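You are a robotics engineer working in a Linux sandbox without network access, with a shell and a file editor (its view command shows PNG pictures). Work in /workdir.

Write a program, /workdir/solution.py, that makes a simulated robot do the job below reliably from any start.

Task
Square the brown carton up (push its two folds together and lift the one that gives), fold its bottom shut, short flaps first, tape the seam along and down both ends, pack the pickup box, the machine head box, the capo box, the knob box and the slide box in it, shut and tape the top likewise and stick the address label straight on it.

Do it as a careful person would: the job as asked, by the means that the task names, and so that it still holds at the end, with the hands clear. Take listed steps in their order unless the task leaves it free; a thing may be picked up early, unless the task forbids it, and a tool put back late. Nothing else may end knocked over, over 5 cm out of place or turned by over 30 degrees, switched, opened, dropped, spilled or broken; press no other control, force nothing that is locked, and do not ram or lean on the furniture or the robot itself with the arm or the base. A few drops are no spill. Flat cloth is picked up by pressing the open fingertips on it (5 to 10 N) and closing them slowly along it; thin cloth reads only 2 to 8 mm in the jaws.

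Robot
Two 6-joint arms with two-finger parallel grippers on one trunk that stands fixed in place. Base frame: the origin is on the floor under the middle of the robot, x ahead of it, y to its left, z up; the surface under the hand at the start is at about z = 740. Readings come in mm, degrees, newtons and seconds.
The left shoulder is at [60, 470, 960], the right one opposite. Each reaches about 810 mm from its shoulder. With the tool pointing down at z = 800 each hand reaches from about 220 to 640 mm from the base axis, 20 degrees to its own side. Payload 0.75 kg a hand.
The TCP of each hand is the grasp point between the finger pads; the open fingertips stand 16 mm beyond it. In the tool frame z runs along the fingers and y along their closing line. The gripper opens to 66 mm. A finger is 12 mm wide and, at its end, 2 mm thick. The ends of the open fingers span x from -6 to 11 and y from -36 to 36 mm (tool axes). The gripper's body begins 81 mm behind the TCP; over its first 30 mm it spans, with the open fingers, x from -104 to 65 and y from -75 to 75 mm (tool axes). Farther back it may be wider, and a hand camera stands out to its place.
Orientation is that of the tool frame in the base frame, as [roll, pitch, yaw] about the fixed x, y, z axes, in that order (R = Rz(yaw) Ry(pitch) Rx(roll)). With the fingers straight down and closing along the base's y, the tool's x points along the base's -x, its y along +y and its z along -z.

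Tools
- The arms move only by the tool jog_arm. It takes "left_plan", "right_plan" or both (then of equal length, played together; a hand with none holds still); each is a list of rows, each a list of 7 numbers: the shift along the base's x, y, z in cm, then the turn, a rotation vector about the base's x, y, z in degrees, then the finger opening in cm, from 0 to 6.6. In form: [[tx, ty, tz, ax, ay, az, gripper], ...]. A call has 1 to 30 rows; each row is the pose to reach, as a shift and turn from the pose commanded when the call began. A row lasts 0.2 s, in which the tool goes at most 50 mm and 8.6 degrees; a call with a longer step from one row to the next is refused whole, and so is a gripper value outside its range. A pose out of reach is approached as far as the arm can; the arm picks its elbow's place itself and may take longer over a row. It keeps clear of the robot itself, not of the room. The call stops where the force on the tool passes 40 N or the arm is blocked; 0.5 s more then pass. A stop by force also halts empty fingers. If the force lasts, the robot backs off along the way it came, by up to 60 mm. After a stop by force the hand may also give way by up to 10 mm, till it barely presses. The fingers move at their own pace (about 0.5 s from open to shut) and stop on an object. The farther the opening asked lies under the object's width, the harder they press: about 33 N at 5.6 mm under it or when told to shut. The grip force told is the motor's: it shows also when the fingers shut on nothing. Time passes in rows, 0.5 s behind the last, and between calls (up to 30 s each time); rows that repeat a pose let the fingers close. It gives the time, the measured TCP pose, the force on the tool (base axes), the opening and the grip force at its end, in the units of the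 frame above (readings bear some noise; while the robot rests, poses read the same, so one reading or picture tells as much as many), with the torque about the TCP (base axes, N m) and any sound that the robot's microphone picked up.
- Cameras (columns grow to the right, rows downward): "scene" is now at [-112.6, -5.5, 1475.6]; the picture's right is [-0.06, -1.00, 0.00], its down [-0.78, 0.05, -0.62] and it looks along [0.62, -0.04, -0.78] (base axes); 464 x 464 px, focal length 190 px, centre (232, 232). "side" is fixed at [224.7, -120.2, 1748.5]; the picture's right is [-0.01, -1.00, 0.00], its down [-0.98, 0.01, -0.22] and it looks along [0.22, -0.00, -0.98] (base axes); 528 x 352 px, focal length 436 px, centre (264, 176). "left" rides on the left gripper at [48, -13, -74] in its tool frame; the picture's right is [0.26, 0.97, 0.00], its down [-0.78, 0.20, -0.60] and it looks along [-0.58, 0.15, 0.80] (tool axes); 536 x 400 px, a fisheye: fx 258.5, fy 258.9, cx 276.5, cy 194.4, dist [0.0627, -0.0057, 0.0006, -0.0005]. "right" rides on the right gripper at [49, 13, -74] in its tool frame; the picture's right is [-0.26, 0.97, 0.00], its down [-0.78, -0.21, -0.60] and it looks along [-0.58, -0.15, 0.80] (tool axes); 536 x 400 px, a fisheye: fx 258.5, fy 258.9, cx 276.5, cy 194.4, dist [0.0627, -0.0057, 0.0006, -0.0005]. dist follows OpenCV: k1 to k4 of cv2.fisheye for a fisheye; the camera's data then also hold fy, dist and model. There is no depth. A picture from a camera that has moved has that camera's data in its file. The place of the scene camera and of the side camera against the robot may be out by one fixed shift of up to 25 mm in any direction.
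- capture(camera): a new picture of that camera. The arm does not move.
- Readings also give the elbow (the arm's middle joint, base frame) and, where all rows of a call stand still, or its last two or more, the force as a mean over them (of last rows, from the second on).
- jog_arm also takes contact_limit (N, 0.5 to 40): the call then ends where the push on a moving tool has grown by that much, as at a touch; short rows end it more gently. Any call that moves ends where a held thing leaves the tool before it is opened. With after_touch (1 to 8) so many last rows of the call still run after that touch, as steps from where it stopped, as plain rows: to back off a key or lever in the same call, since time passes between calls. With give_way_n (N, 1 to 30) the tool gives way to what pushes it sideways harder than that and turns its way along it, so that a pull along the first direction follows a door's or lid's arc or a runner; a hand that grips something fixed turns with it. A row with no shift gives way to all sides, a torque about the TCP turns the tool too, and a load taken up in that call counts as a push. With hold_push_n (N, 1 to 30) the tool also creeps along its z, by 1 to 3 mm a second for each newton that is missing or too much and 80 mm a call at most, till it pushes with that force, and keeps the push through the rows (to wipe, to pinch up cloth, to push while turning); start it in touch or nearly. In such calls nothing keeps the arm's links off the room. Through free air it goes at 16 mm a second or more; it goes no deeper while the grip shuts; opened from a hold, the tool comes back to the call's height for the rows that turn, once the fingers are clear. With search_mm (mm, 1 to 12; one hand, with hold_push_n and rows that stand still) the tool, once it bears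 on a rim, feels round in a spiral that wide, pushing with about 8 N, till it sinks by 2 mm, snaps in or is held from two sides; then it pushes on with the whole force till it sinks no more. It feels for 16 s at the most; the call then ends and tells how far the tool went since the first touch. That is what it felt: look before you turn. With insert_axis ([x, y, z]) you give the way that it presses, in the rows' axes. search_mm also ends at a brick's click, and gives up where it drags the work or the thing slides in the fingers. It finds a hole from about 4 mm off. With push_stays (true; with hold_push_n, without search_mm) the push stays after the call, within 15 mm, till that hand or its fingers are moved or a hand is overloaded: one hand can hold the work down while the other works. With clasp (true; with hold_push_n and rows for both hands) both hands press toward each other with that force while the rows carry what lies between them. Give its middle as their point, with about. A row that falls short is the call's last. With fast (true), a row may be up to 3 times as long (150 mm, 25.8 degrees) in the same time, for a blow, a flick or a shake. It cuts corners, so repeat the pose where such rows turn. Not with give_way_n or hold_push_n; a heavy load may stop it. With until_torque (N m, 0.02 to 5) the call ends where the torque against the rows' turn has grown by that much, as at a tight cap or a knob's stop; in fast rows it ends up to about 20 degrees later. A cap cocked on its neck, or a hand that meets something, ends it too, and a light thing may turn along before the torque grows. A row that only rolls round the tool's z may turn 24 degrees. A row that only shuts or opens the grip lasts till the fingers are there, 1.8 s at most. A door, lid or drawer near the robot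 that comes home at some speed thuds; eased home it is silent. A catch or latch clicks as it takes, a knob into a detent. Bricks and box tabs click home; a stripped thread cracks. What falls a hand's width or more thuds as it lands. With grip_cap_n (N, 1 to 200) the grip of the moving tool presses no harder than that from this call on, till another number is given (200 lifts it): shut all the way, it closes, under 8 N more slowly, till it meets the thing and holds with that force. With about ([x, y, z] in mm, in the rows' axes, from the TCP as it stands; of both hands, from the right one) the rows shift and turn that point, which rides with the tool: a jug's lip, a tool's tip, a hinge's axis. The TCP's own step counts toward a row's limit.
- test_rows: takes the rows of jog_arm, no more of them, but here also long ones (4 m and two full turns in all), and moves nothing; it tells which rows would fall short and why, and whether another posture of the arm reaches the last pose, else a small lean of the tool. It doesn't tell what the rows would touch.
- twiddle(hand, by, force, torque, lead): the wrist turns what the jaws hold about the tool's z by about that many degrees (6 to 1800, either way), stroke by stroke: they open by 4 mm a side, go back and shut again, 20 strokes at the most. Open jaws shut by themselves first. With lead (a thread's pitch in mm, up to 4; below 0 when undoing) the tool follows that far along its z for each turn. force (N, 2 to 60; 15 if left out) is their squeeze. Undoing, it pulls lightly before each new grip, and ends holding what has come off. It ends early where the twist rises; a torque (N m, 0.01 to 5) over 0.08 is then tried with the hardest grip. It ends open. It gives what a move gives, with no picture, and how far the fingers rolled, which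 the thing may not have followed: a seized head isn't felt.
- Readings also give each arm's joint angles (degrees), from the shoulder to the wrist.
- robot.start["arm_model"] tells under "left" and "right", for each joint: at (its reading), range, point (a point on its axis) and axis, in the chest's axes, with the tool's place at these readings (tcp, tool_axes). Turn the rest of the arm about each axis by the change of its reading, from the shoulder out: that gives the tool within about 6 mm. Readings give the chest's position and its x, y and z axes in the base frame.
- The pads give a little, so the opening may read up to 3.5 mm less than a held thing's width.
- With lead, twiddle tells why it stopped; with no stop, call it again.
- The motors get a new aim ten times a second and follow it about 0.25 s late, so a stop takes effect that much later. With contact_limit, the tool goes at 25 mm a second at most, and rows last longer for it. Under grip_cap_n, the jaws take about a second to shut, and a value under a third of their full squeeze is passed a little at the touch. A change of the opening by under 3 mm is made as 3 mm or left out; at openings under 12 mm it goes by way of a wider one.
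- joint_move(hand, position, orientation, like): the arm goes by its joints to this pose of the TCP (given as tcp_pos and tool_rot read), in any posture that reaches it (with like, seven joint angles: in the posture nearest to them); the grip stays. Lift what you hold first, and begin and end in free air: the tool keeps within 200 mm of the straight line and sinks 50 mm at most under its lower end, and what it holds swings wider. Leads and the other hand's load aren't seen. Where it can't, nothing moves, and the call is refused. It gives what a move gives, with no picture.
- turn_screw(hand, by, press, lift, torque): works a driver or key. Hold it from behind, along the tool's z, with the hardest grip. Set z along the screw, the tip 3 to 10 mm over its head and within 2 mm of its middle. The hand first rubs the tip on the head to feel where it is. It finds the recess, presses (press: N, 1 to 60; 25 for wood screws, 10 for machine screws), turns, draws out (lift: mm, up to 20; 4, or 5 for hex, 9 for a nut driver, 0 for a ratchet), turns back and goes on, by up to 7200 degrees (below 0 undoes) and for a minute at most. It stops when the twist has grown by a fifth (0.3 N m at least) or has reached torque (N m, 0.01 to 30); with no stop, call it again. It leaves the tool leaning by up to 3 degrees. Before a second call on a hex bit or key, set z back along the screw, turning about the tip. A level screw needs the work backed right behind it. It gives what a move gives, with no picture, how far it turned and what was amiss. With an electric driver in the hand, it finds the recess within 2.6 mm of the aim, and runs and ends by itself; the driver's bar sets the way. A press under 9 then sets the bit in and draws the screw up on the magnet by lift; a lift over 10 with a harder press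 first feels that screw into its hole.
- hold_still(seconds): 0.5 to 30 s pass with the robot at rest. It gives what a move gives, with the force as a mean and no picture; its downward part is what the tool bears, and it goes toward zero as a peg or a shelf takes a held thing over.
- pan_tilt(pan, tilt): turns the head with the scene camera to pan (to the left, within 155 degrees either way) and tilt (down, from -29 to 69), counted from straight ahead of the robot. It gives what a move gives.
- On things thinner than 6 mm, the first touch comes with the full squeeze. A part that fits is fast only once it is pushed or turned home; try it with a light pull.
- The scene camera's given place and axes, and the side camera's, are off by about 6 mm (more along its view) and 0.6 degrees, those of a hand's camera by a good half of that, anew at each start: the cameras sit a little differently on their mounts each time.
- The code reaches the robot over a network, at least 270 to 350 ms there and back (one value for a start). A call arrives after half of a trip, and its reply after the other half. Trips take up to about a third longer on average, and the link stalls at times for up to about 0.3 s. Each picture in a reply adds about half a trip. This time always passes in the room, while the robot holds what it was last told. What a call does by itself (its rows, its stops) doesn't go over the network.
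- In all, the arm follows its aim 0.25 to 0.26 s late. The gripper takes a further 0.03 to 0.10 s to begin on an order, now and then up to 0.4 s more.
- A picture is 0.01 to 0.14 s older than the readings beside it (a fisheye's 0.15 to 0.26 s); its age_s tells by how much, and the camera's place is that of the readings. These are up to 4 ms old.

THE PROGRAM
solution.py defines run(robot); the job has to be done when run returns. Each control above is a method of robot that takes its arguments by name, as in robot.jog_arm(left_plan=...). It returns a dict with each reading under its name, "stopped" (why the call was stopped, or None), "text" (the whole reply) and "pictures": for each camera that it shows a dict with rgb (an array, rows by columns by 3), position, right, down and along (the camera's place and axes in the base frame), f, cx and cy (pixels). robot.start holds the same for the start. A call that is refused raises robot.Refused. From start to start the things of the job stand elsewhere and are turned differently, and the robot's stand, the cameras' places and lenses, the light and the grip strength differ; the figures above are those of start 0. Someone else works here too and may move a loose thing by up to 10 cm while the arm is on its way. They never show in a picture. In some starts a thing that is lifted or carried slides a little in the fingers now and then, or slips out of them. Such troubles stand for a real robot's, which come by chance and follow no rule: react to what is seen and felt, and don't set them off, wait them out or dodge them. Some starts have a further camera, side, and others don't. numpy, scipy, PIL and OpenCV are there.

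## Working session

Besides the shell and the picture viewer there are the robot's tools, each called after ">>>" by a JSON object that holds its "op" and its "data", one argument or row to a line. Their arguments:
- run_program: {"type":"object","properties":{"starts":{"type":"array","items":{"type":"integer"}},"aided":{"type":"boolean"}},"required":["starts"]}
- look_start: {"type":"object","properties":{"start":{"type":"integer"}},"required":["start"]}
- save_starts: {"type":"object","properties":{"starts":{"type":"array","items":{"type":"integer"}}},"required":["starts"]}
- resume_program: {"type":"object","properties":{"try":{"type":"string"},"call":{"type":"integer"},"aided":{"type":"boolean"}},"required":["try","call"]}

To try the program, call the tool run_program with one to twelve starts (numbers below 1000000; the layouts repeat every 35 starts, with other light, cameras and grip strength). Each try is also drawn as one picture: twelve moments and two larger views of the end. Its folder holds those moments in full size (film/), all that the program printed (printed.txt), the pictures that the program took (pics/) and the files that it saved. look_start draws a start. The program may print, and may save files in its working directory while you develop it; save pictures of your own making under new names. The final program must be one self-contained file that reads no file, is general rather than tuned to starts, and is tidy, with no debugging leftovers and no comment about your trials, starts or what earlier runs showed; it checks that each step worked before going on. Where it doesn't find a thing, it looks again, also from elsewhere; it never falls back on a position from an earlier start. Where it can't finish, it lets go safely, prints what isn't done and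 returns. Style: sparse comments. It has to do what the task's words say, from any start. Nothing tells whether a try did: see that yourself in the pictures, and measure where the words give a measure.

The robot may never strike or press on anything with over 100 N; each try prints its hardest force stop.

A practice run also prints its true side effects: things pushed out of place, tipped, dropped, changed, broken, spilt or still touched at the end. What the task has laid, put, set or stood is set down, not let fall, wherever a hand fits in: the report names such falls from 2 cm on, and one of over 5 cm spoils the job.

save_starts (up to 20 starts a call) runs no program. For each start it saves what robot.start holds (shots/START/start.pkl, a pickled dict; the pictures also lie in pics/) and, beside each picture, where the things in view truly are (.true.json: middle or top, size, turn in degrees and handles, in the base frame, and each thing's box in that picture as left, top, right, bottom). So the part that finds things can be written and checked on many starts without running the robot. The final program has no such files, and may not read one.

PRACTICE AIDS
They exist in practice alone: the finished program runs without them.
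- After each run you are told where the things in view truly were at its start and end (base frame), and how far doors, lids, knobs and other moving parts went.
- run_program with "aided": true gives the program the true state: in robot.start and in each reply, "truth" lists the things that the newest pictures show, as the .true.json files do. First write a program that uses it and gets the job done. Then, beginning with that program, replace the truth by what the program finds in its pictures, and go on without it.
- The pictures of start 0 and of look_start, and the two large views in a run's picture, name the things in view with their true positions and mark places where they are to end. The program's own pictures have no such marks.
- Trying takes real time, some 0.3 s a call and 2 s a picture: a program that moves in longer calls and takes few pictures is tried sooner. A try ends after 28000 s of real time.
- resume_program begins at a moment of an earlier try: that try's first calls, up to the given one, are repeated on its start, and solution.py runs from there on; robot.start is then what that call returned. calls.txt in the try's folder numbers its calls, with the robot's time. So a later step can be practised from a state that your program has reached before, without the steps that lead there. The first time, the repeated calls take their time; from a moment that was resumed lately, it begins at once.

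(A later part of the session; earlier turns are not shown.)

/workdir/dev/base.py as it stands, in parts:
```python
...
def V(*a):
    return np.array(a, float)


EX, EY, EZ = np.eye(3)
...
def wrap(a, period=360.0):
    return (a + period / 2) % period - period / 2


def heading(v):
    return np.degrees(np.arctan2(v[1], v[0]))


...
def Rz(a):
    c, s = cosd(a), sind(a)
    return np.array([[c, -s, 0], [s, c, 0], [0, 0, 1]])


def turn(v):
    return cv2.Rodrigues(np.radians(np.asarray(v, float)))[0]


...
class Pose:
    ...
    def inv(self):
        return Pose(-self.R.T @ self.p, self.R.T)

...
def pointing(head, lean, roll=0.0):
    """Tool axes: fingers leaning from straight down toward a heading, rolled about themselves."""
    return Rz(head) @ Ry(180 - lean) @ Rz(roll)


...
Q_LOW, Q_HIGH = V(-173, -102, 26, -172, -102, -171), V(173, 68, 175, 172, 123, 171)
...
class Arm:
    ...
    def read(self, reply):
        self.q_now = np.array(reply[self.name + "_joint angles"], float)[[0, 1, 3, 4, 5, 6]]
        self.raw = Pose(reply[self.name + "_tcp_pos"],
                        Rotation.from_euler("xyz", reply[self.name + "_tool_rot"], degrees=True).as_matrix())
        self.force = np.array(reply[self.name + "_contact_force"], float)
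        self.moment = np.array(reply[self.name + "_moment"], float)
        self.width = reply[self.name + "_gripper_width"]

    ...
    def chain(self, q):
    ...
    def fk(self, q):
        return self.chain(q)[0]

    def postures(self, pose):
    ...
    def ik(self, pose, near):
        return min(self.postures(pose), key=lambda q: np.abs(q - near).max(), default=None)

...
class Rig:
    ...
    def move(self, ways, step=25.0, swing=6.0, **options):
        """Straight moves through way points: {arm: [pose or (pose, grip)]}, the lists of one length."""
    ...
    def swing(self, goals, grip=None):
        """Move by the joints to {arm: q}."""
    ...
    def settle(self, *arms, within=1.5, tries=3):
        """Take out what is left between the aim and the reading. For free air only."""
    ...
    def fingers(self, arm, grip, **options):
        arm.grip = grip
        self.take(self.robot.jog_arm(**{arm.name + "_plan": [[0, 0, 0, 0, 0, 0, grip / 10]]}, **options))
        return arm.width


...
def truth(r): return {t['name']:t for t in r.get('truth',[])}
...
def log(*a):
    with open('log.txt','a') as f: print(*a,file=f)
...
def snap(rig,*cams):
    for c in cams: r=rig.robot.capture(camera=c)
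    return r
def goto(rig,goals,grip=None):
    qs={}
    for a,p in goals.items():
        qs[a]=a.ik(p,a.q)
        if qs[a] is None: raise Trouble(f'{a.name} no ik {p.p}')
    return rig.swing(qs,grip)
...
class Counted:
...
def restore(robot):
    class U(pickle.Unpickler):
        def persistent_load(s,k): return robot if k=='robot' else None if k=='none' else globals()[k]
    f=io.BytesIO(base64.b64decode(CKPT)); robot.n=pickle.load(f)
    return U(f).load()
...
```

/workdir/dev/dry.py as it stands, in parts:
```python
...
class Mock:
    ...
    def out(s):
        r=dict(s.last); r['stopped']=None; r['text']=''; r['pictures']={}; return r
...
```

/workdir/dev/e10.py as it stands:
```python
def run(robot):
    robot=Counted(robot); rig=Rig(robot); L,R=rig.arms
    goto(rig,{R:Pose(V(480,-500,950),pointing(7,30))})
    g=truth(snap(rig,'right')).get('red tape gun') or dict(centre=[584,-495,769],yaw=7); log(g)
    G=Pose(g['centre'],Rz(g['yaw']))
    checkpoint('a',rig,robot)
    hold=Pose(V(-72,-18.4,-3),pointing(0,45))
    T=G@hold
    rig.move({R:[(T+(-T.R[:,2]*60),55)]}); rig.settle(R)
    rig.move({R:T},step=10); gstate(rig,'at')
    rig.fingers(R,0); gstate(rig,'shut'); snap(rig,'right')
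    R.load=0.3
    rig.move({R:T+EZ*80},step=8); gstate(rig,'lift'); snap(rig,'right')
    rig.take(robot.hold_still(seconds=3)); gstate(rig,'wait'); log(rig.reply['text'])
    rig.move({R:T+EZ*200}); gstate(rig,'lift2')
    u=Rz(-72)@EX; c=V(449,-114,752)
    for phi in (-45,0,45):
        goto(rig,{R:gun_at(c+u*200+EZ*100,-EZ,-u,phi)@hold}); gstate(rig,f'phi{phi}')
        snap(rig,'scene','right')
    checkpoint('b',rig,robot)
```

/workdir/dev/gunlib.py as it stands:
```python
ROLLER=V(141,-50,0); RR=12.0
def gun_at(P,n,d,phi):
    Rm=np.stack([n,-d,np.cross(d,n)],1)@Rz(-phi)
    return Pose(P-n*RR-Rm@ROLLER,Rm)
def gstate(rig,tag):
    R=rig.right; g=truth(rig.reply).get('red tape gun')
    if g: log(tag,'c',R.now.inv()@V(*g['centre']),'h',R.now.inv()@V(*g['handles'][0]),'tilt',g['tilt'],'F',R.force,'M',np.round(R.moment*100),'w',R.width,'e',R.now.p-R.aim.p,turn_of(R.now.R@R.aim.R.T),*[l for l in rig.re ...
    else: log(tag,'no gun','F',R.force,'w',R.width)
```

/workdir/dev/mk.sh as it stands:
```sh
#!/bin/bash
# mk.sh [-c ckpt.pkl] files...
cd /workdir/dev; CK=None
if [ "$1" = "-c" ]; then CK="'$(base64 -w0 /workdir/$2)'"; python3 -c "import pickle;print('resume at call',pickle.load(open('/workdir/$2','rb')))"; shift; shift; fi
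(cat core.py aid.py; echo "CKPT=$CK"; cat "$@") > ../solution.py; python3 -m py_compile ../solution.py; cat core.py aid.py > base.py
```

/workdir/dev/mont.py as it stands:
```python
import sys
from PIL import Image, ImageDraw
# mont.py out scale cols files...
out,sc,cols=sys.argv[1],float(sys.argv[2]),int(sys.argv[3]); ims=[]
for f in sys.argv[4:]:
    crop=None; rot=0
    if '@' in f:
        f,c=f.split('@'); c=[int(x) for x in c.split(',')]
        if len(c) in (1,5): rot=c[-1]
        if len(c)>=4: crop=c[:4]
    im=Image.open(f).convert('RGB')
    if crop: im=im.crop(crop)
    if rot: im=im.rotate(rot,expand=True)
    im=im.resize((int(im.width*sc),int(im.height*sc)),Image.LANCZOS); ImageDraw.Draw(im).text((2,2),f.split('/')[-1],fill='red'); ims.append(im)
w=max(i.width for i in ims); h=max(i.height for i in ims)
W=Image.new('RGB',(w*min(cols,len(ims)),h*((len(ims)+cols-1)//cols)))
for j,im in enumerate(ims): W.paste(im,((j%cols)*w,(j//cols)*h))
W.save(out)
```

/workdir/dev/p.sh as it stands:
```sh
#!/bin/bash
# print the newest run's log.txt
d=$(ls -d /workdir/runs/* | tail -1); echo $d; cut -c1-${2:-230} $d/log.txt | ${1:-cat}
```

```bash
cd /workdir/dev; cat > an7.py <<'E'
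from base import *
import base,pickle
exec(open('gunlib.py').read())
st=pickle.load(open('../shots/20/start.pkl','rb')); R=Arm('right',st)
base.Q_LOW=base.Q_LOW*0-400; base.Q_HIGH=base.Q_HIGH*0+400
u=Rz(-72)@EX; c=V(449,-114,752)
for lean in (0,45):
  hold=Pose(V(-72,-18.4,-3),pointing(0,lean))
  for phi in (-90,-45,0,45):
    T=gun_at(c+u*200+EZ*100,-EZ,-u,phi)@hold
    print(lean,phi,T.p,T.p-T.R[:,2]*200,R.postures(T))
E
python3 an7.py
```

```text
0 -90 [ 447.8 -100.7  895.6] [ 257.6 -162.5  895.6] [array([  57.3,   37.3,  115.6, -137.5,   69.3, -107.9]), array([ 57.3,  37.3, 115.6,  42.5, -69.3,  72.1])]
0 -45 [ 474.  -181.3 1037. ] [ 283.8 -243.1 1037. ] [array([  45.4,    8.8,  125.7, -143.5,   50.7,  -70.1]), array([ 45.4,   8.8, 125.7,  36.5, -50.7, 109.9])]
0 0 [ 523.4 -333.3 1077. ] [ 333.2 -395.1 1077. ] [array([ 15.3,  -2.3, 130.4, 175.7,  38.2,   3.4]), array([  15.3,   -2.3,  130.4,   -4.3,  -38.2, -176.6])]
0 45 [ 567.1 -467.8  992.3] [ 376.9 -529.6  992.3] [array([-10.6,  16.3, 126.5, 145.6,  58. ,  65. ]), array([ -10.6,   16.3,  126.5,  -34.4,  -58. , -115. ])]
45 -90 [ 447.8 -100.7  895.6] [269.6  -9.9 895.6] [array([  65.5,   53.7,   76.7,  -88.4,   91.9, -139.6]), array([ 65.5,  53.7,  76.7,  91.6, -91.9,  40.4])]
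45 -45 [ 474.  -181.3 1037. ] [ 308.6 -129.9 1137. ] [array([  53.8,   15.4,   93.3,  -64.9,   64.7, -136.8]), array([ 53.8,  15.4,  93.3, 115.1, -64.7,  43.2])]
45 0 [ 523.4 -333.3 1077. ] [ 388.9 -377.  1218.4] [array([ 15.8,  -2.7, 101.2,   2.6,  36.6, 176.3]), array([  15.8,   -2.7,  101.2, -177.4,  -36.6,   -3.7])]
45 45 [ 567.1 -467.8  992.3] [ 463.5 -606.6 1092.3] [array([-18.7,  19.5,  96.4,  68. ,  62.6, 129.2]), array([ -18.7,   19.5,   96.4, -112. ,  -62.6,  -50.8])]
```

```bash
cd /workdir/dev; sed -i 's/for phi in (-45,0,45)/for phi in (-70,-45,-25,-45)/' e10.py; ./mk.sh gunlib.py e10.py; python3 dry.py 20
```

```text
dry ok, clock 25
```

>>> {"op": "run_program", "data": {
  "starts": [20],
  "aided": true
}}

```text
start 20: the program ran to its end; ended at 34 s after 23 calls; force stops 0; side effects: pc gun is still touched; picture: runs/014_start20/film.png
truly, at the start (base frame, mm): brown carton middle [449.0, -114.0, 742.0], turned -72.0 degrees; pickup box middle [465.0, 287.0, 759.0], turned 102.0 degrees; brown carton inside top [407.0, -128.0, 823.0], turned -72.0 degrees; machine head box middle [428.0, 164.0, 756.0], turned 68.0 degrees; capo box middle [327.0, 122.0, 753.0], turned 124.0 degrees; knob box middle [588.0, 58.0, 754.0], turned -26.0 degrees; slide box middle [621.0, -58.0, 756.0], turned -55.0 degrees; address label middle [580.0, 274.0, 815.0], turned -99.0 degrees; brown carton left bottom flap middle [353.0, -104.0, 748.0], turned to 0.0 degrees (shut 90.0, open 0.0); brown carton front bottom flap middle [362.0, -143.0, 742.0], turned to 0.0 degrees (shut 90.0, open 0.0); brown carton left wall middle [436.0, -76.0, 748.0], turned to 2.0 degrees (shut 90.0, open 0.0); brown carton back bottom flap middle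 [413.0, -295.0, 751.0], turned to 0.0 degrees (shut 90.0, open 0.0); brown carton back wall middle [499.0, -266.0, 751.0], turned to 178.0 degrees (shut 90.0, open 0.0); brown carton left top flap middle [519.0, -49.0, 748.0], turned to 0.0 degrees (shut 90.0, open 0.0); brown carton front top flap middle [536.0, -86.0, 742.0], turned to 0.0 degrees (shut 90.0, open 0.0); brown carton back top flap middle [586.0, -237.0, 751.0], turned to 0.0 degrees (shut 90.0, open 0.0)
truly, at the end (base frame, mm): brown carton middle [449.0, -114.0, 742.0], turned -72.0 degrees; pickup box middle [465.0, 287.0, 759.0], turned 102.0 degrees; brown carton inside top [407.0, -128.0, 823.0], turned -72.0 degrees; machine head box middle [428.0, 164.0, 756.0], turned 68.0 degrees; capo box middle [327.0, 122.0, 753.0], turned 124.0 degrees; knob box middle [588.0, 58.0, 754.0], turned -26.0 degrees; slide box middle [621.0, -58.0, 756.0], turned -55.0 degrees; address label middle [580.0, 274.0, 815.0], turned -99.0 degrees; red tape gun middle [506.0, -219.0, 1012.0], turned -64.0 degrees; brown carton back wall middle [499.0, -266.0, 751.0], turned to 178.0 degrees (shut 90.0, open 0.0); brown carton left wall middle [436.0, -76.0, 748.0], turned to 2.0 degrees (shut 90.0, open 0.0); brown carton front top flap middle [536.0, -86.0, 742.0], turned to 0.0 degrees (shut 90.0, open 0.0); brown carton back top flap middle [586.0, -237.0, 751.0], turned to 0.0 degrees (shut 90.0, open 0.0); brown carton left top flap middle [519.0, -49.0, 748.0], turned to 0.0 degrees (shut 90.0, open 0.0); brown carton front bottom flap middle [362.0, -143.0, 742.0], turned to 0.0 degrees (shut 90.0, open 0.0); brown carton back bottom flap middle [413.0, -295.0, 751.0], turned to 0.0 degrees (shut 90.0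, open 0.0)
truly, parts that move: brown carton left bottom flap turns from 90 (shut) to 0 (open) degrees: 0 at the start, 0 to 0 on the way, 0 at the end; brown carton front bottom flap turns from 90 (shut) to 0 (open) degrees: 0 at the start, 0 to 0 on the way, 0 at the end; brown carton left wall turns from 90 (shut) to 0 (open) degrees: 2 at the start, 2 to 2 on the way, 2 at the end; brown carton back bottom flap turns from 90 (shut) to 0 (open) degrees: 0 at the start, 0 to 0 on the way, 0 at the end; brown carton back wall turns from 90 (shut) to 0 (open) degrees: 178 at the start, 178 to 178 on the way, 178 at the end; brown carton left top flap turns from 90 (shut) to 0 (open) degrees: 0 at the start, 0 to 0 on the way, 0 at the end; brown carton front top flap turns from 90 (shut) to 0 (open) degrees: 0 at the start, 0 to 0 on the way, 0 at the end; brown carton back top flap turns from 90 (shut) to 0 (open) degrees: 0 at the start, 0 to 0 on the way, 0 at the end
```

```bash
cd /workdir; dev/p.sh
```

```text
/workdir/runs/014_start20
{'name': 'red tape gun', 'centre': [584.0, -495.0, 769.0], 'size': [307.0, 125.0, 58.0], 'yaw': 7.0, 'tilt': 0, 'foot_top_z': [740.0, 798.0], 'handles': [[494.0, -525.0, 769.0]]}
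CHECKPOINT a 2
at c [-53.1  18.1  50.7] h [ 12.9   1.1 -15.8] tilt 0 F [-3.2  1.   1.9] M [-3.  2.  3.] w 55.0 e [-0.5  0.3  1. ] [ 0.2 -0.2 -0.2]
shut c [-50.   40.1  47.2] h [ 13.9  12.7 -17.5] tilt 0 F [-2.2  0.   1. ] M [ 6.  6. 10.] w 22.2 e [0.8 1.  0.6] [-0.  -0.4 -0.2]
lift c [-47.   39.7  47.7] h [ 16.3  13.2 -17.4] tilt 2 F [-0.2 -0.6 -6.1] M [-4. 21.  3.] w 22.1 e [-4.6 -0.3 -7.2] [-0.3  1.  -0.2]
wait c [-46.8  39.8  48.9] h [ 16.4  13.3 -17.8] tilt 2 F [ 2.1 -1.  -5.9] M [-9. 29.  1.] w 22.1 e [-3.3 -0.4 -5.3] [-0.4  0.9 -0.3]
clock: 18.2
left_tcp_pos: [323.9, 145.6, 1042.5]
left_tool_rot: [179.5, -0.4, -180.0]
left_contact_force: [-0.7, 0.1, 0.1]
left_mean force: [-0.15, 0.25, -0.11]
left_moment: [0.05, -0.02, -0.02]
left_gripper_width: 66.0
left_grip_force: 0.1
left_joint angles: [50.9, 11.9, 0.0, 77.9, 0.0, 90.8, 50.8]
left_elbow: [135.8, 377.0, 1241.0]
right_tcp_pos: [511.5, -522.4, 840.7]
right_tool_rot: [-179.6, 44.1, -173.0]
right_contact_force: [2.1, -1.0, -5.9]
right_mean force: [0.37, -0.84, -6.75]
right_moment: [-0.09, 0.29, 0.01]
right_gripper_width: 22.1
right_grip_force: 32.4
right_joint angles: [-12.2, 17.4, 0.0, 127.1, 118.2, 14.7, -133.1]
right_elbow: [203.0, -500.9, 1227.9]
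chest position: [-0.0, -0.1, 960.1]
chest axes: [[1.0, 0.0, -0.0001], [0.0, 1.0, 0.0001], [0.0001, -0.0001, 1.0]]
head pan, tilt: [7.5, 53.1]
lift2 c [-37.2  33.9  51. ] h [ 23.2   9.9 -18.3] tilt 5 F [ 1.1  0.1 -7.3] M [-14.  29.  -6.] w 22.0 e [-2.4  0.8 -8.1] [-0.1  1.   0. ]
phi-70 c [-17.4  19.7  42.3] h [ 41.5  -2.1 -28.3] tilt 95 F [-3.5 -5.5 -3. ] M [37. 14.  9.] w 22.1 e [ 1.8 -1.  -3.7] [ 1.7 -0.5  0.1]
phi-45 c [-19.1  15.7  45.7] h [ 39.2  -6.7 -25.1] tilt 95 F [ 2.1  4.6 -5.5] M [23.  9. -4.] w 22.1 e [ 0.8 -2.3 -5.2] [ 1.2 -0.4 -0.4]
phi-25 c [-23.9  14.3  47.5] h [ 37.   -8.4 -22.5] tilt 95 F [ 4.2  3.1 -3.4] M [14. 15. -6.] w 22.0 e [ 1.1 -1.8 -6.4] [ 1.  -0.3 -1.1]
phi-45 c [-19.9  15.1  45.5] h [ 39.4  -6.7 -26.1] tilt 96 F [-2.5 -3.9 -4.3] M [35. 17.  5.] w 22.0 e [ 1.5 -2.4 -3.2] [ 1.8 -0.7 -0.6]
CHECKPOINT b 23
```

```bash
cd /workdir; cat dev/e3.py; cat dev/an2.py | head -60; ls runs/005_start5 runs/014_start20/pics; python3 dev/mont.py v/a.png 0.9 3 $(ls runs/014_start20/pics/*right.png | tail -7 | head -6| sed 's/$/@180/')
```

```text
import pickle
def tr(r,name):
    for t in r.get('truth',[]):
        if t['name']==name: return t
def exact(b,h,p,R,g=None,n=2):
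    b.move(**{h:(p,R) if g is None else (p,R,g)})
    for i in range(n):
        pm,Rm=b.pose(h); pc,Rc=b.cmd[h]
        b.move(**{h:(pc+(p-pm),R@Rm.T@Rc)})
def run(robot):
    b=Bot(robot); log=[]
    rng=np.random.default_rng(1)
    for h,name in (('right','slide box'),('left','capo box')):
        t=tr(robot.start,name); c=V(*t['centre']); yaw=t['yaw']
        head=np.degrees(np.arctan2(*(c-SHOULDER[h])[[1,0]]))
        yaw=head+(yaw-head+90)%180-90
        R=Rz(yaw)@frame([0.3,0,-1],y=[0,1,0])
        b.move(**{h:(c+V(0,0,120),R)})
        exact(b,h,c+V(0,0,50),R)
        exact(b,h,c+V(0,0,8),R)
        b.move(**{h:(*b.cmd[h],0)}); b.move(**{h:(*b.cmd[h],0)})
        print(h,b.last[h+'_gripper_width'],b.last[h+'_grip_force'],b.pose(h)[0],tr(b.last,name))
        b.move(**{h:(b.cmd[h][0]+V(0,0,150),b.cmd[h][1])})
        robot.capture(camera=h)
        s=-SIGN[h]
        q=np.array(b.last[h+'_joint angles'])[[0,1,3,4,5,6]]
        for i in range(70):
            for k in range(10000):
                big=i%3==0
                q2=q+rng.uniform(-1,1,6)*(V(25,20,30,40,30,60) if big else V(5,4,5,8,8,10))
                if np.any(q2<QLO+10) or np.any(q2>QHI-10) or q2[4]<20 or abs(q2[3])>70 or abs(q2[5])>130: continue
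                ok=True
                p0,R0=b.cmd[h]; p1,R1,e,w=fk(h,q2)
                if not(890<p1[2]<1100 and 280<p1[0]<560 and -60<s*p1[1]<600 and w[2]>900 and np.linalg.norm(w-SHOULDER[h])<590): continue
                if np.linalg.norm(p1-b.pose('left' if h=='right' else 'right')[0])<280: continue
                break
            q=q2; r=b.move(**{h:(p1,R1)})
            if 'out of reach' in r['text']: print(i,[l for l in r['text'].split('\n') if 'reach' in l])
            log.append(dict(h=h,cmd=b.cmd[h],q=r[h+'_joint angles'],pose=b.pose(h),f=r[h+'_contact_force'],m=r[h+'_moment'],t=tr(r,name),short='out of reach' in r['text']))
        b.move(**{h:(V(350,s*520,1050),frame([0,0,-1],y=[0,1,0]))})
    pickle.dump(log,open('log.pkl','wb'))
import sys,pickle,glob; sys.path.insert(0,'dev')
from base import *
from scipy.optimize import least_squares
np.set_printoptions(precision=2,suppress=True,linewidth=200)
L=pickle.load(open(glob.glob(sys.argv[1]+'/**/log.pkl',recursive=True)[0],'rb'))
for h in sys.argv[2:]:
    E=[e for e in L if e['h']==h and e['t']]
    D=np.array([e['pose'][1].T@(V(*e['t']['centre'])-e['pose'][0]) for e in E]); print(D.mean(0),D.std(0),D.min(0),D.max(0))
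    def res(x):
        o=[]
        for e in E:
            R=e['pose'][1]@from_rvec(x)@TOOL0.T@Ry(-90)
            tilt=np.degrees(np.arccos(abs(R[2,2]))); yaw=np.degrees(np.arctan2(R[1,0],R[0,0]))
            o.append([tilt-e['t']['tilt'],((yaw-e['t']['yaw']+90)%180-90)*np.hypot(R[1,0],R[0,0])])
        return np.array(o).ravel()
    s=least_squares(res,V(0,15,0),loss='soft_l1'); r=res(s.x).reshape(-1,2); print(s.x,np.median(abs(r),0)); print(r[:40].T.round(1)); print([e['t']['tilt'] for e in E][:40]); print(E[5]['t'])
    Q=np.array([np.array(e['q'])[[0,1,3,4,5,6]] for e in E]); print(Q.min(0),Q.max(0))
runs/005_start5:
calls.txt
film
film.png
log.pkl
pics
printed.txt
solution.py

runs/014_start20/pics:
000_left.json
000_left.png
000_right.json
000_right.png
000_scene.json
000_scene.png
000_side.json
000_side.png
002_right.json
002_right.png
008_right.json
008_right.png
011_right.json
011_right.png
017_scene.json
017_scene.png
018_right.json
018_right.png
020_scene.json
020_scene.png
021_right.json
021_right.png
023_scene.json
023_scene.png
024_right.json
024_right.png
026_scene.json
026_scene.png
027_right.json
027_right.png
```

View /workdir/v/a.png

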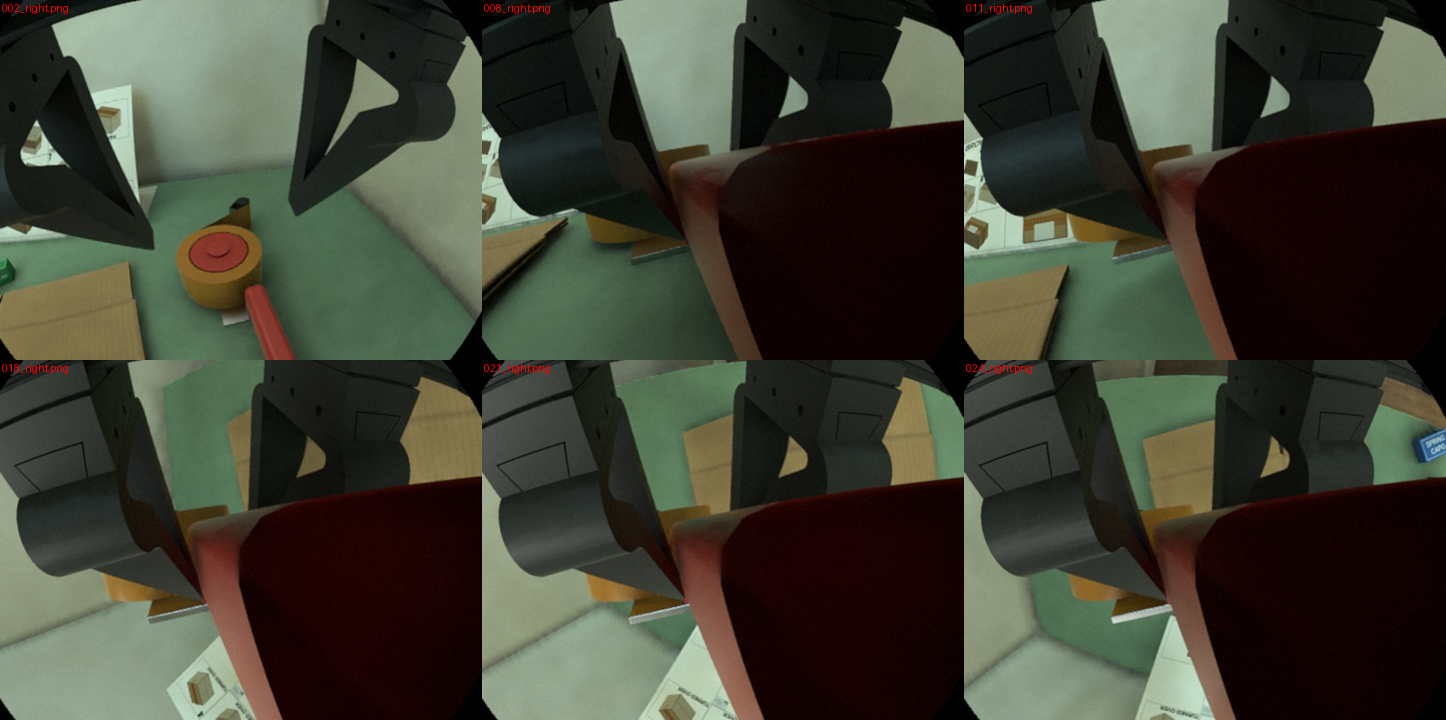

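```bash
cd /workdir; cat > dev/an2.py <<'E'
import sys,pickle,glob; sys.path.insert(0,'dev')
from base import *
L=pickle.load(open('runs/005_start5/log.pkl','rb'))
for h in ('right','left'):
    E=[e for e in L if e['h']==h and e['t']]
    print(h,len(E))
    for e in E[::6]:
        print(np.array(e['q'])[[0,1,3,4,5,6]],e['pose'][1].T@(V(*e['t']['centre'])-e['pose'][0]),e['t']['tilt'],e['t']['centre'])
E
python3 dev/an2.py; cat runs/005_start5/printed.txt | cut -c1-300 | head
```

```text
right 70
[ 32.2  52.5  54.1 -10.3  93.7 -42. ] [ 3.8 -0.2 15. ] 40 [493.0, -246.0, 813.0]
[ 38.3  39.5  83.3 -38.6  91.2   7.7] [ 3.1  0.1 15. ] 61 [450.0, -332.0, 854.0]
[ 32.9  25.5 100.8 -24.1  74.4 -79.7] [ 3.4  0.5 14. ] 45 [409.0, -348.0, 843.0]
[ -7.9  16.9  92.8 -22.9 103.8 -26.5] [ 3.1  0.2 13.7] 57 [358.0, -594.0, 968.0]
[  8.2  -7.  109.6 -27.1  69.2 -17. ] [ 3.4  0.4 14.4] 32 [417.0, -512.0, 1009.0]
[ -8.6  21.8  96.6  29.2 102.   36.1] [ 3.5  1.  13.6] 67 [376.0, -413.0, 937.0]
[ 1.7 19.1 86.  45.7 64.8 38.8] [ 2.3  0.5 13.9] 56 [551.0, -315.0, 993.0]
[ 17.3   2.2 112.4 -25.3  77.   38.1] [ 3.5 -0.3 14.1] 29 [378.0, -463.0, 941.0]
[ 20.9  30.1  90.9 -41.7  83.1 -38.3] [ 3.6  0.8 14.8] 62 [482.0, -462.0, 888.0]
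[  1.3  33.1  63.  -27.9  93.3  65.3] [ 2.8  0.4 14.8] 20 [541.0, -557.0, 959.0]
[ 15.7  35.3  80.7 -49.8  87.5  67.4] [ 3.9 -0.3 14.3] 44 [524.0, -507.0, 909.0]
[ 29.2  28.  110.6 -33.6  89.8 131.7] [ 3.  -0.6 14.8] 41 [342.0, -446.0, 851.0]
left 70
[ 31.2  32.1  75.  -10.5  90.  -30.4] [-299.9 -287.8   53.3] 0 [317.0, -91.0, 753.0]
[ 23.   18.4 101.6 -68.   75.8   2.4] [-248.4 -405.4 -430.5] 0 [317.0, -91.0, 753.0]
[ 39.4  -4.2 120.8 -16.9  41.6 -13.5] [-228.  -278.6  183.9] 0 [317.0, -91.0, 753.0]
[26.2 -3.8 98.4  3.3 79.9 -5.8] [-123.8 -351.1  318.8] 0 [317.0, -91.0, 753.0]
[  0.9  19.6  85.1 -58.7  95.1  -9.1] [  -6.1 -660.6 -447. ] 0 [317.0, -91.0, 753.0]
[ -9.1  28.6  85.9 -37.2  88.3  -2.9] [ 107.8 -730.8 -232.8] 0 [317.0, -91.0, 753.0]
[-33.9  19.   72.2  20.6  72.7  33.9] [818.   66.9 269.1] 0 [317.0, -91.0, 753.0]
[-20.2   5.3  97.9 -25.5  81.4  14.2] [ 430.8 -683.7  -53.2] 0 [317.0, -91.0, 753.0]
[-17.5  18.1  70.8  -1.8 108.6  40. ] [ 570.4 -340.1  350.7] 0 [317.0, -91.0, 753.0]
[-31.1  -0.3 110.6  41.1  77.5  84.1] [162.  395.7 523.8] 0 [317.0, -91.0, 753.0]
[-26.5  -1.8 127.6  34.8  50.3  94. ] [210.5 524.9 319.9] 0 [317.0, -91.0, 753.0]
[-24.8   4.7 111.9  23.6  50.   88.3] [386.6 552.  232.1] 0 [317.0, -91.0, 753.0]
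right 31.0 32.7 [ 638.8 -185.7  770.2] {'name': 'slide box', 'centre': [640.0, -186.0, 756.0], 'size': [72.0, 32.0, 32.0], 'yaw': 66.0, 'tilt': 0, 'foot_top_z': [740.0, 772.0]}
left 0.0 25.5 [332.3 -81.  783.7] {'name': 'capo box', 'centre': [317.0, -91.0, 753.0], 'size': [78.0, 42.0, 26.0], 'yaw': -139.0, 'tilt': 0, 'foot_top_z': [740.0, 766.0]}
```

```bash
cd /workdir/dev; cat > e11.py <<'E'
def wander(rig,robot,A,name,n,rng,zmin,out):
    for i in range(n):
        for k in range(100000):
            q=A.q+rng.uniform(-1,1,6)*(V(25,20,30,70,50,70) if i%3 else V(4,3,4,8,8,10))
            if np.any(q<Q_LOW+8) or np.any(q>Q_HIGH-8): continue
            ok=True
            for t in (0.33,0.66,1):
                p,e,w,_=A.chain(A.q+(q-A.q)*t)
                if not((zmin if t==1 else zmin-60)<p.p[2]<1250 and 280<p.p[0]<580 and 60<A.side*p.p[1]<620 and w[2]>930 and np.linalg.norm(w-A.shoulder)<590 and np.linalg.norm(p.p-e)>330): ok=False
            if ok: break
        rig.swing({A:q})
        t=truth(rig.reply).get(name)
        out.append(dict(h=A.name,name=name,q=A.q_now,cmd=A.q,raw=(A.raw.p,A.raw.R),t=t,F=A.force,M=A.moment,stop=rig.reply['stopped']))
        pickle.dump(out,open('data.pkl','wb'))
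def run(robot):
    robot=Counted(robot); rig=restore(robot); L,R=rig.arms
    rng=np.random.default_rng(2); out=[]
    t=truth(snap(rig,'side'))['capo box']; c=V(*t['centre'])
    head=heading(c-L.shoulder); yaw=head+wrap(t['yaw']-head,180)
    T=Pose(c+EZ*3,pointing(yaw,10))
    goto(rig,{L:T+EZ*100}); rig.move({L:T+EZ*40}); rig.settle(L); rig.move({L:T},step=10); rig.fingers(L,0); log(L.width)
    rig.move({L:T+EZ*200}); snap(rig,'left')
    wander(rig,robot,L,'capo box',60,rng,930,out)
    snap(rig,'left')
    goto(rig,{L:Pose(V(300,550,1050),pointing(0,0))})
    snap(rig,'right')
    wander(rig,robot,R,'red tape gun',60,rng,1060,out)
    snap(rig,'right')
E
./mk.sh -c runs/014_start20/ck_b.pkl gunlib.py e11.py; python3 dry.py 20
```

```text
resume at call 23
dry ok, clock 348
```

>>> {"op": "resume_program", "data": {
  "try": "runs/014_start20",
  "call": 23,
  "aided": true
}}

```text
start 20: the program ran to its end; ended at 338 s after 135 calls; force stops 0; side effects: pc gun is still touched; pc capo is still touched; picture: runs/015_start20/film.png
truly, at the start (base frame, mm): brown carton middle [449.0, -114.0, 742.0], turned -72.0 degrees; pickup box middle [465.0, 287.0, 759.0], turned 102.0 degrees; brown carton inside top [407.0, -128.0, 823.0], turned -72.0 degrees; machine head box middle [428.0, 164.0, 756.0], turned 68.0 degrees; capo box middle [327.0, 122.0, 753.0], turned 124.0 degrees; knob box middle [588.0, 58.0, 754.0], turned -26.0 degrees; slide box middle [621.0, -58.0, 756.0], turned -55.0 degrees; address label middle [580.0, 274.0, 815.0], turned -99.0 degrees; brown carton left bottom flap middle [353.0, -104.0, 748.0], turned to 0.0 degrees (shut 90.0, open 0.0); brown carton front bottom flap middle [362.0, -143.0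, 742.0], turned to 0.0 degrees (shut 90.0, open 0.0); brown carton left wall middle [436.0, -76.0, 748.0], turned to 2.0 degrees (shut 90.0, open 0.0); brown carton back bottom flap middle [413.0, -295.0, 751.0], turned to 0.0 degrees (shut 90.0, open 0.0); brown carton back wall middle [499.0, -266.0, 751.0], turned to 178.0 degrees (shut 90.0, open 0.0); brown carton left top flap middle [519.0, -49.0, 748.0], turned to 0.0 degrees (shut 90.0, open 0.0); brown carton front top flap middle [536.0, -86.0, 742.0], turned to 0.0 degrees (shut 90.0, open 0.0); brown carton back top flap middle [586.0, -237.0, 751.0], turned to 0.0 degrees (shut 90.0, open 0.0)
truly, at the end (base frame, mm): pickup box middle [465.0, 287.0, 759.0], turned 102.0 degrees; brown carton inside top [407.0, -128.0, 823.0], turned -72.0 degrees; machine head box middle [428.0, 164.0, 756.0], turned 68.0 degrees; capo box middle [297.0, 552.0, 1054.0], turned 179.0 degrees; knob box middle [588.0, 58.0, 754.0], turned -26.0 degrees; slide box middle [621.0, -58.0, 756.0], turned -55.0 degrees; address label middle [580.0, 274.0, 815.0], turned -99.0 degrees; red tape gun middle [505.0, -535.0, 1050.0], turned 90.0 degrees; machine head middle [348.0, 788.0, 765.0], turned 0.0 degrees; machine head middle [404.0, 788.0, 765.0], turned 0.0 degrees
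truly, parts that move: brown carton left bottom flap turns from 90 (shut) to 0 (open) degrees: 0 at the start, 0 to 0 on the way, 0 at the end; brown carton front bottom flap turns from 90 (shut) to 0 (open) degrees: 0 at the start, 0 to 0 on the way, 0 at the end; brown carton left wall turns from 90 (shut) to 0 (open) degrees: 2 at the start, 2 to 2 on the way, 2 at the end; brown carton back bottom flap turns from 90 (shut) to 0 (open) degrees: 0 at the start, 0 to 0 on the way, 0 at the end; brown carton back wall turns from 90 (shut) to 0 (open) degrees: 178 at the start, 178 to 178 on the way, 178 at the end; brown carton left top flap turns from 90 (shut) to 0 (open) degrees: 0 at the start, 0 to 0 on the way, 0 at the end; brown carton front top flap turns from 90 (shut) to 0 (open) degrees: 0 at the start, 0 to 0 on the way, 0 at the end; brown carton back top flap turns from 90 (shut) to 0 (open) degrees: 0 at the start, 0 to 0 on the way, 0 at the end
```

```bash
cd /workdir; cat > dev/an8.py <<'E'
import sys,pickle,glob; sys.path.insert(0,'dev')
from base import *
D=pickle.load(open('runs/015_start20/data.pkl','rb'))
for h in ('left','right'):
    E=[e for e in D if e['h']==h and e['t']]
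    print(h,len(E))
    for e in E[::4]:
        T=Pose(*e['raw']).inv(); t=e['t']
        print(e['q'],'g',T.R@-EZ*10,'c',T@V(*t['centre']),'h',T@V(*t['handles'][0]) if 'handles' in t else '',t['tilt'],e['stop'])
E
python3 dev/an8.py; python3 dev/mont.py v/a.png 0.7 4 $(ls runs/015_start20/pics/*{left,right}.png | grep -v /000 | sed 's/$/@180/'); ls runs/015_start20/pics
```

```text
left 60
[50.5 10.1 98.7 -5.7 64.1  0.8] g [ 1.2 -0.9  9.9] c [ 1.2 -1.9  5.2] h  7 None
[  39.4   11.1   97.4   27.9   34.6 -147.2] g [-1.9 -6.5  7.4] c [1.4 1.9 6.7] h  46 None
[-17.6 -19.  115.  -13.5  26.6   4.1] g [ 8.3 -1.7  5.3] c [ 1.7 -0.1  2.1] h  49 None
[ -5.4 -11.6 109.7 -31.8   5.5   9.1] g [ 9.  -3.9  2.2] c [ 0.4 -3.   2.5] h  68 None
[ -1.7 -17.2 133.8  21.7  56.8  47.1] g [-1.9  2.8  9.4] c [2.9 1.  4.9] h  26 None
[ 20.1 -14.3 123.3  75.8   7.8  60.3] g [-7.   6.1  3.5] c [6.2 3.  4.2] h  77 None
[ 13.2  -9.6 105.5  16.3 -10.2  79.6] g [-1.   9.9 -0.7] c [ 9.7 -1.1  2.9] h  96 None
[ -0.7 -25.6 133.8  72.8  74.5  50.6] g [-8.4  4.   3.6] c [2.3 3.7 6.6] h  78 None
[-11.6 -33.2 145.2 104.3  72.   88.9] g [-9.1 -4.1 -1. ] c [-1.6  2.8  5.9] h  104 None
[-16.1 -26.2 161.8 116.7  33.9  23.2] g [-8.5  3.1  4.2] c [2.6 4.4 3.4] h  75 None
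[  6.6 -36.  147.3 148.4 -38.4  38.3] g [-6.1  1.4  7.8] c [ 4.  -0.   2.4] h  50 None
[ 11.9   4.7 124.4  85.4 -52.1  91.4] g [-7.9  5.2  3.4] c [7.7 2.2 0.8] h  80 None
[ -7.4  18.3 136.8 -18.6 -75.8 117.3] g [-3.3  9.3 -1.6] c [11.8  2.1  3.5] h  104 None
[ 22.    7.4 108.4 -29.7 -37.7 152.8] g [-5.8  8.  -1.3] c [10.4  5.7  5.6] h  104 None
[ 32.7  -5.9 104.9   7.7 -11.7 160.9] g [-9.8  2.  -0.4] c [6.6 7.2 4. ] h  103 None
right 60
[ 51.9  13.6  91.2 116.  -69.4  39.9] g [-4.9 -7.2  4.9] c [-20.4  16.2  43.9] h [ 40.4  -5.3 -25.7] 95 None
[ 47.8  14.5  89.6  85.5 -76.6  58.3] g [-6.9 -7.3 -0.2] c [-18.6  10.   43. ] h [ 41.5  -8.1 -27.6] 124 None
[ 50.5 -29.  137.6  99.3 -16.7   0.5] g [-0.6 -9.3  3.5] c [-29.2  23.7  51.3] h [ 33.7   0.3 -16.7] 80 None
[ 39.7 -10.6 114.7   1.2 -12.9  91.9] g [ -0.5 -10.    0.2] c [-32.3  10.4  51.7] h [ 31.7  -9.5 -16.2] 91 None
[ 40.2 -20.  133.8  53.4   3.9 136.4] g [-8.8  1.8  4.4] c [-47.5   9.8  48.7] h [ 20.2 -10.5 -14.4] 106 None
[ 35.7 -24.4 125.3 131.5 -41.5  72.6] g [-8.1  1.3  5.7] c [-32.1   5.6  48.4] h [ 30.7 -13.8 -19.3] 102 None
[ 35.9 -41.8 140.9  84.4   7.6  43.7] g [-6.2 -7.6  1.7] c [-35.4  10.2  51.7] h [ 30.2  -8.6 -15.6] 108 None
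[-14.5 -39.  124.1  28.6  21.5 -87.8] g [5.1 8.3 2.4] c [-46.9  31.5  49.3] h [ 18.2   7.9 -15.6] 57 None
[ 14.  -29.4 136.   -4.5   1.9 -75. ] g [1.7 9.3 3.2] c [-46.9  26.9  48.3] h [ 19.3   2.8 -15. ] 68 None
[ 30.8 -17.2 116.5 -48.8   8.9 -42.6] g [-0.5  9.6  2.6] c [-45.4  22.6  50.5] h [ 20.2   0.1 -15.5] 81 None
[  36.   -28.4  129.2 -121.4   30.7  -62.7] g [-9.9 -0.9 -1. ] c [-34.5  11.2  49.3] h [ 29.5  -8.2 -17.6] 142 None
[   7.6  -40.9  150.2  -95.5   14.1 -173.7] g [ 0.6 -9.5  3. ] c [-38.6  26.8  45.6] h [ 29.2   3.5 -16.7] 76 None
[   3.7  -42.5  152.5  -26.1   -8.3 -133.2] g [-9.1  3.6  2.2] c [-53.5  14.2  46.6] h [ 16.7  -5.9 -13.8] 116 None
[ -25.2  -17.7  132.3  -65.   -23.9 -139.7] g [-9.3 -2.9  2.3] c [-48.    7.8  47.4] h [ 22.8 -11.4 -13.4] 116 None
[ -49.1   -3.3  107.4 -122.8  -91.1 -109.6] g [-8.5 -0.3  5.2] c [-53.7  17.9  49.4] h [20.   1.2 -7.8] 97 None
029_right.json
029_right.png
030_side.json
030_side.png
041_left.json
041_left.png
120_left.json
120_left.png
124_right.json
124_right.png
194_right.json
194_right.png
```

View /workdir/v/a.png

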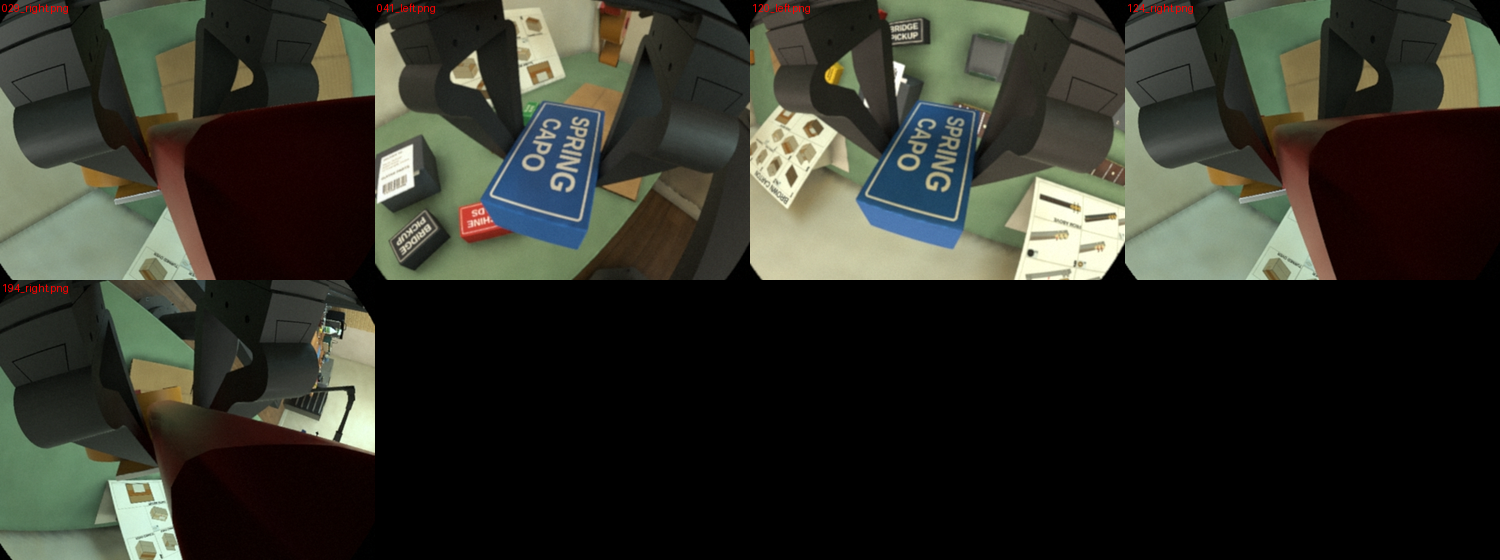

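```bash
cd /workdir; cat > dev/an8.py <<'E'
import sys,pickle,glob; sys.path.insert(0,'dev')
from base import *
np.set_printoptions(precision=2)
D=pickle.load(open('runs/015_start20/data.pkl','rb'))
st=pickle.load(open('shots/20/start.pkl','rb'))
def torque(A,q,load):
    tool, elbow, wrist, spin = A.chain(q)
    piv = np.array([A.shoulder, A.shoulder, elbow, wrist, wrist, wrist])
    lever = lambda p: np.cross(spin, p - piv)[:, 2] / 1000
    m = lever(tool.p) + 3.65 * lever(wrist) - 0.038 * np.cross(spin, tool.R[:, 0])[:, 2]
    m[1] += 1.56 * lever(elbow)[1]
    if load is not None: m+=0.7*lever(tool@load)
    return -m
def fit(h,E,R0,load,models):
    A=Arm(h,st)
    print('fk check',max(np.linalg.norm(A.fk(e['q']).p-e['raw'][0]) for e in E))
    TQ=[torque(A,e['q'],load) for e in E]
    for model in models:
        def res(x):
            o=[]
            for e,tq in zip(E,TQ):
                q=e['q']+x[6:12]*('o' in model)+x[12:18]*tq*('f' in model)+x[18:24]*np.tanh(tq/0.02)*('b' in model)
                T=A.fk(q)+x[24:27]*('s' in model)
                T=T@Pose(x[:3],turn(x[3:6])@R0); t=e['t']
                o+=list(T.p-V(*t['centre']))
                o.append(np.degrees(np.arccos(T.R[2,2]))-t['tilt'])
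                if 'handles' in t: o+=list(T@V(-93.5,-18.4,0)-V(*t['handles'][0]))
                else: o.append(wrap(heading(T.R[:,0])-t['yaw'],180)*np.hypot(*T.R[:2,0]) if t['tilt']<35 else 0)
            return np.r_[o,x[6:12]*.2,x[12:18]*.01,x[18:24]*.2,x[24:]*.1]
        s=least_squares(res,np.zeros(27),loss='soft_l1'); r=s.fun[:-21].reshape(len(E),-1)
        print(h,model,'rms',np.sqrt((r**2).mean(0)),'\n   ',s.x[:6],'o',s.x[6:12],'f',s.x[12:18],'b',s.x[18:24],'s',s.x[24:])
    return r
E=[e for e in D if e['h']=='left']
r=fit('left',E,pointing(0,10).T,None,['','o','os','of','ob','ofb'])
E=[e for e in D if e['h']=='right'][:36]
r=fit('right',E,pointing(0,45).T,V(-40,20,50),['','o','os','of','ob','ofb'])
print(np.abs(r).max(1))
E
python3 dev/an8.py
```

```text
fk check 0.9029383936394033
left  rms [1.69 4.41 2.32 0.75 0.08] 
    [3.63 0.9  3.05 1.1  0.19 1.71] o [0. 0. 0. 0. 0. 0.] f [0. 0. 0. 0. 0. 0.] b [0. 0. 0. 0. 0. 0.] s [0. 0. 0.]
left o rms [0.58 0.87 0.81 0.29 0.09] 
    [3.43 0.45 3.93 0.87 0.38 0.97] o [ 0.56 -0.15  0.07 -1.18 -0.33  0.  ] f [0. 0. 0. 0. 0. 0.] b [0. 0. 0. 0. 0. 0.] s [0. 0. 0.]
left os rms [0.34 0.38 0.47 0.27 0.09] 
    [3.41 0.14 4.52 0.91 0.36 1.17] o [ 0.31  0.33 -0.47 -1.32 -0.31 -0.  ] f [-0. -0. -0. -0.  0.  0.] b [ 0. -0.  0. -0.  0.  0.] s [-3.56 -1.61 -0.31]
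left of rms [0.5  0.78 0.46 0.3  0.09] 
    [3.37 0.44 4.5  0.84 0.36 0.93] o [ 0.58 -0.72  0.41 -1.17 -0.47 -0.  ] f [ 0.    0.3  -0.18 -0.08  1.15 17.24] b [0. 0. 0. 0. 0. 0.] s [0. 0. 0.]
left ob rms [0.59 0.86 0.81 0.29 0.09] 
    [3.42 0.45 3.93 0.86 0.37 0.95] o [ 0.56 -0.07  0.04 -1.19 -0.33 -0.  ] f [ 0. -0. -0.  0. -0. -0.] b [ 0.   -0.07  0.04 -0.02  0.01  0.26] s [0. 0. 0.]
left ofb rms [0.5  0.78 0.46 0.3  0.09] 
    [3.39 0.44 4.5  0.84 0.36 0.95] o [ 0.58 -0.36  0.21 -1.17 -0.48  0.  ] f [-0.    0.3  -0.19  0.54  1.3  17.36] b [ 0.   -0.36  0.21 -0.09 -0.03 -0.09] s [0. 0. 0.]
fk check 0.9484902215888845
right  rms [ 5.52 10.29  6.11  1.87  3.85  8.76  4.97] 
    [-36.07  19.66  49.42  -1.96   1.07  -0.55] o [0. 0. 0. 0. 0. 0.] f [0. 0. 0. 0. 0. 0.] b [0. 0. 0. 0. 0. 0.] s [0. 0. 0.]
right o rms [0.83 2.29 0.95 0.42 0.71 2.28 0.92] 
    [-44.42  17.17  46.01  -1.82  -0.43   2.79] o [ 0.92  0.88 -0.71 -3.88  1.6  -0.  ] f [0. 0. 0. 0. 0. 0.] b [0. 0. 0. 0. 0. 0.] s [0. 0. 0.]
right os rms [0.45 0.74 0.66 0.48 0.45 0.85 0.61] 
    [-43.77  16.98  43.24  -1.9   -0.28   2.29] o [ 0.95 -0.05  0.29 -3.31  1.71  0.  ] f [-0. -0.  0.  0.  0. -0.] b [-0. -0.  0.  0.  0.  0.] s [6.71 3.86 0.81]
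right of rms [0.81 1.94 0.9  0.47 0.77 2.01 0.83] 
    [-44.24  17.44  45.61  -1.83  -0.35   2.29] o [ 0.88  0.98 -3.12 -3.37  1.62  0.  ] f [-0.   -0.01  1.27 -0.81 -0.25 -0.06] b [0. 0. 0. 0. 0. 0.] s [0. 0. 0.]
right ob rms [0.91 2.04 0.95 0.51 0.73 1.97 0.97] 
    [-43.99  17.18  45.93  -1.71  -0.34   2.36] o [ 0.9   0.45 -0.34 -3.52  1.55 -0.  ] f [-0.  0. -0. -0.  0.  0.] b [-0.    0.45 -0.34 -0.55 -0.03  0.37] s [0. 0. 0.]
right ofb rms [0.87 1.78 0.99 0.51 0.77 1.79 0.91] 
    [-43.98  17.54  45.61  -1.79  -0.28   1.98] o [ 0.86  0.52 -1.76 -3.15  1.6   0.  ] f [ 0.   -0.04  1.5   0.93 -0.59 29.  ] b [-0.    0.52 -1.76 -0.63  0.06 -1.36] s [0. 0. 0.]
[1.17 1.74 3.2  2.33 2.66 1.58 1.64 1.81 1.46 1.84 1.29 0.5  1.01 0.92 0.51 0.92 0.83 1.07 0.85 1.89 2.45 2.36 1.68 1.12 1.35 2.29 3.76 3.88 5.57 2.01 3.72 0.78 0.71 0.95 1.34 2.52]
```

```bash
cd /workdir; cat >> dev/an8.py <<'E'
print('----')
for h,d,s in (('left',V(0.31,0.33,-0.47,-1.32,-0.31,0),V(-3.56,-1.61,-0.31)),('right',V(0.95,-0.05,0.29,-3.31,1.71,0),V(6.71,3.86,0.81))):
    A=Arm(h,st); print(h,A.q,A.fk(A.q+d).p-A.fk(A.q).p,s)
    for p in (V(450,0,800),V(450,A.side*200,800),V(400,A.side*300,800)):
        q=A.ik(Pose(p,pointing(0,0)),A.q)
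        if q is not None: print('   ',p,A.fk(q+d).p-A.fk(q).p)
L=pickle.load(open('runs/005_start5/log.pkl','rb'))
E=[dict(q=np.array(e['q'])[[0,1,3,4,5,6]],raw=e['pose'],t=e['t']) for e in L if e['h']=='right']
fit('right',E,pointing(0,17).T,None,['','o','os'])
E
python3 dev/an8.py | sed -n '/----/,$p'
```

```text
----
left [50.9 11.9 77.9  0.  90.8 50.8] [ 3.82 -1.02  0.08] [-3.56 -1.61 -0.31]
    [450. 200. 800.] [ 3.33 -0.82 -0.65]
    [400. 300. 800.] [ 3.72 -0.6  -0.44]
right [51.  11.9 75.3  0.1 93.5 50.9] [-0.68 -8.29 -0.64] [6.71 3.86 0.81]
    [ 450. -200.  800.] [-4.95 -5.89 -0.5 ]
    [ 400. -300.  800.] [-5.9  -5.34 -0.45]
fk check 0.7619775014173175
right  rms [0.51 0.54 0.44 0.33 0.13] 
    [ 3.24  0.13 14.01 -0.29  0.23  0.94] o [0. 0. 0. 0. 0. 0.] f [0. 0. 0. 0. 0. 0.] b [0. 0. 0. 0. 0. 0.] s [0. 0. 0.]
right o rms [0.4  0.41 0.39 0.33 0.12] 
    [ 3.14  0.12 13.59 -0.29  0.2   0.8 ] o [-0.12  0.04 -0.01  0.16  0.04  0.  ] f [0. 0. 0. 0. 0. 0.] b [0. 0. 0. 0. 0. 0.] s [0. 0. 0.]
right os rms [0.35 0.38 0.39 0.33 0.12] 
    [ 3.18  0.05 13.61 -0.29  0.2   0.85] o [-0.12  0.07  0.16  0.17 -0.14 -0.  ] f [-0. -0.  0. -0.  0. -0.] b [ 0. -0. -0.  0.  0.  0.] s [0.28 0.07 1.08]
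```

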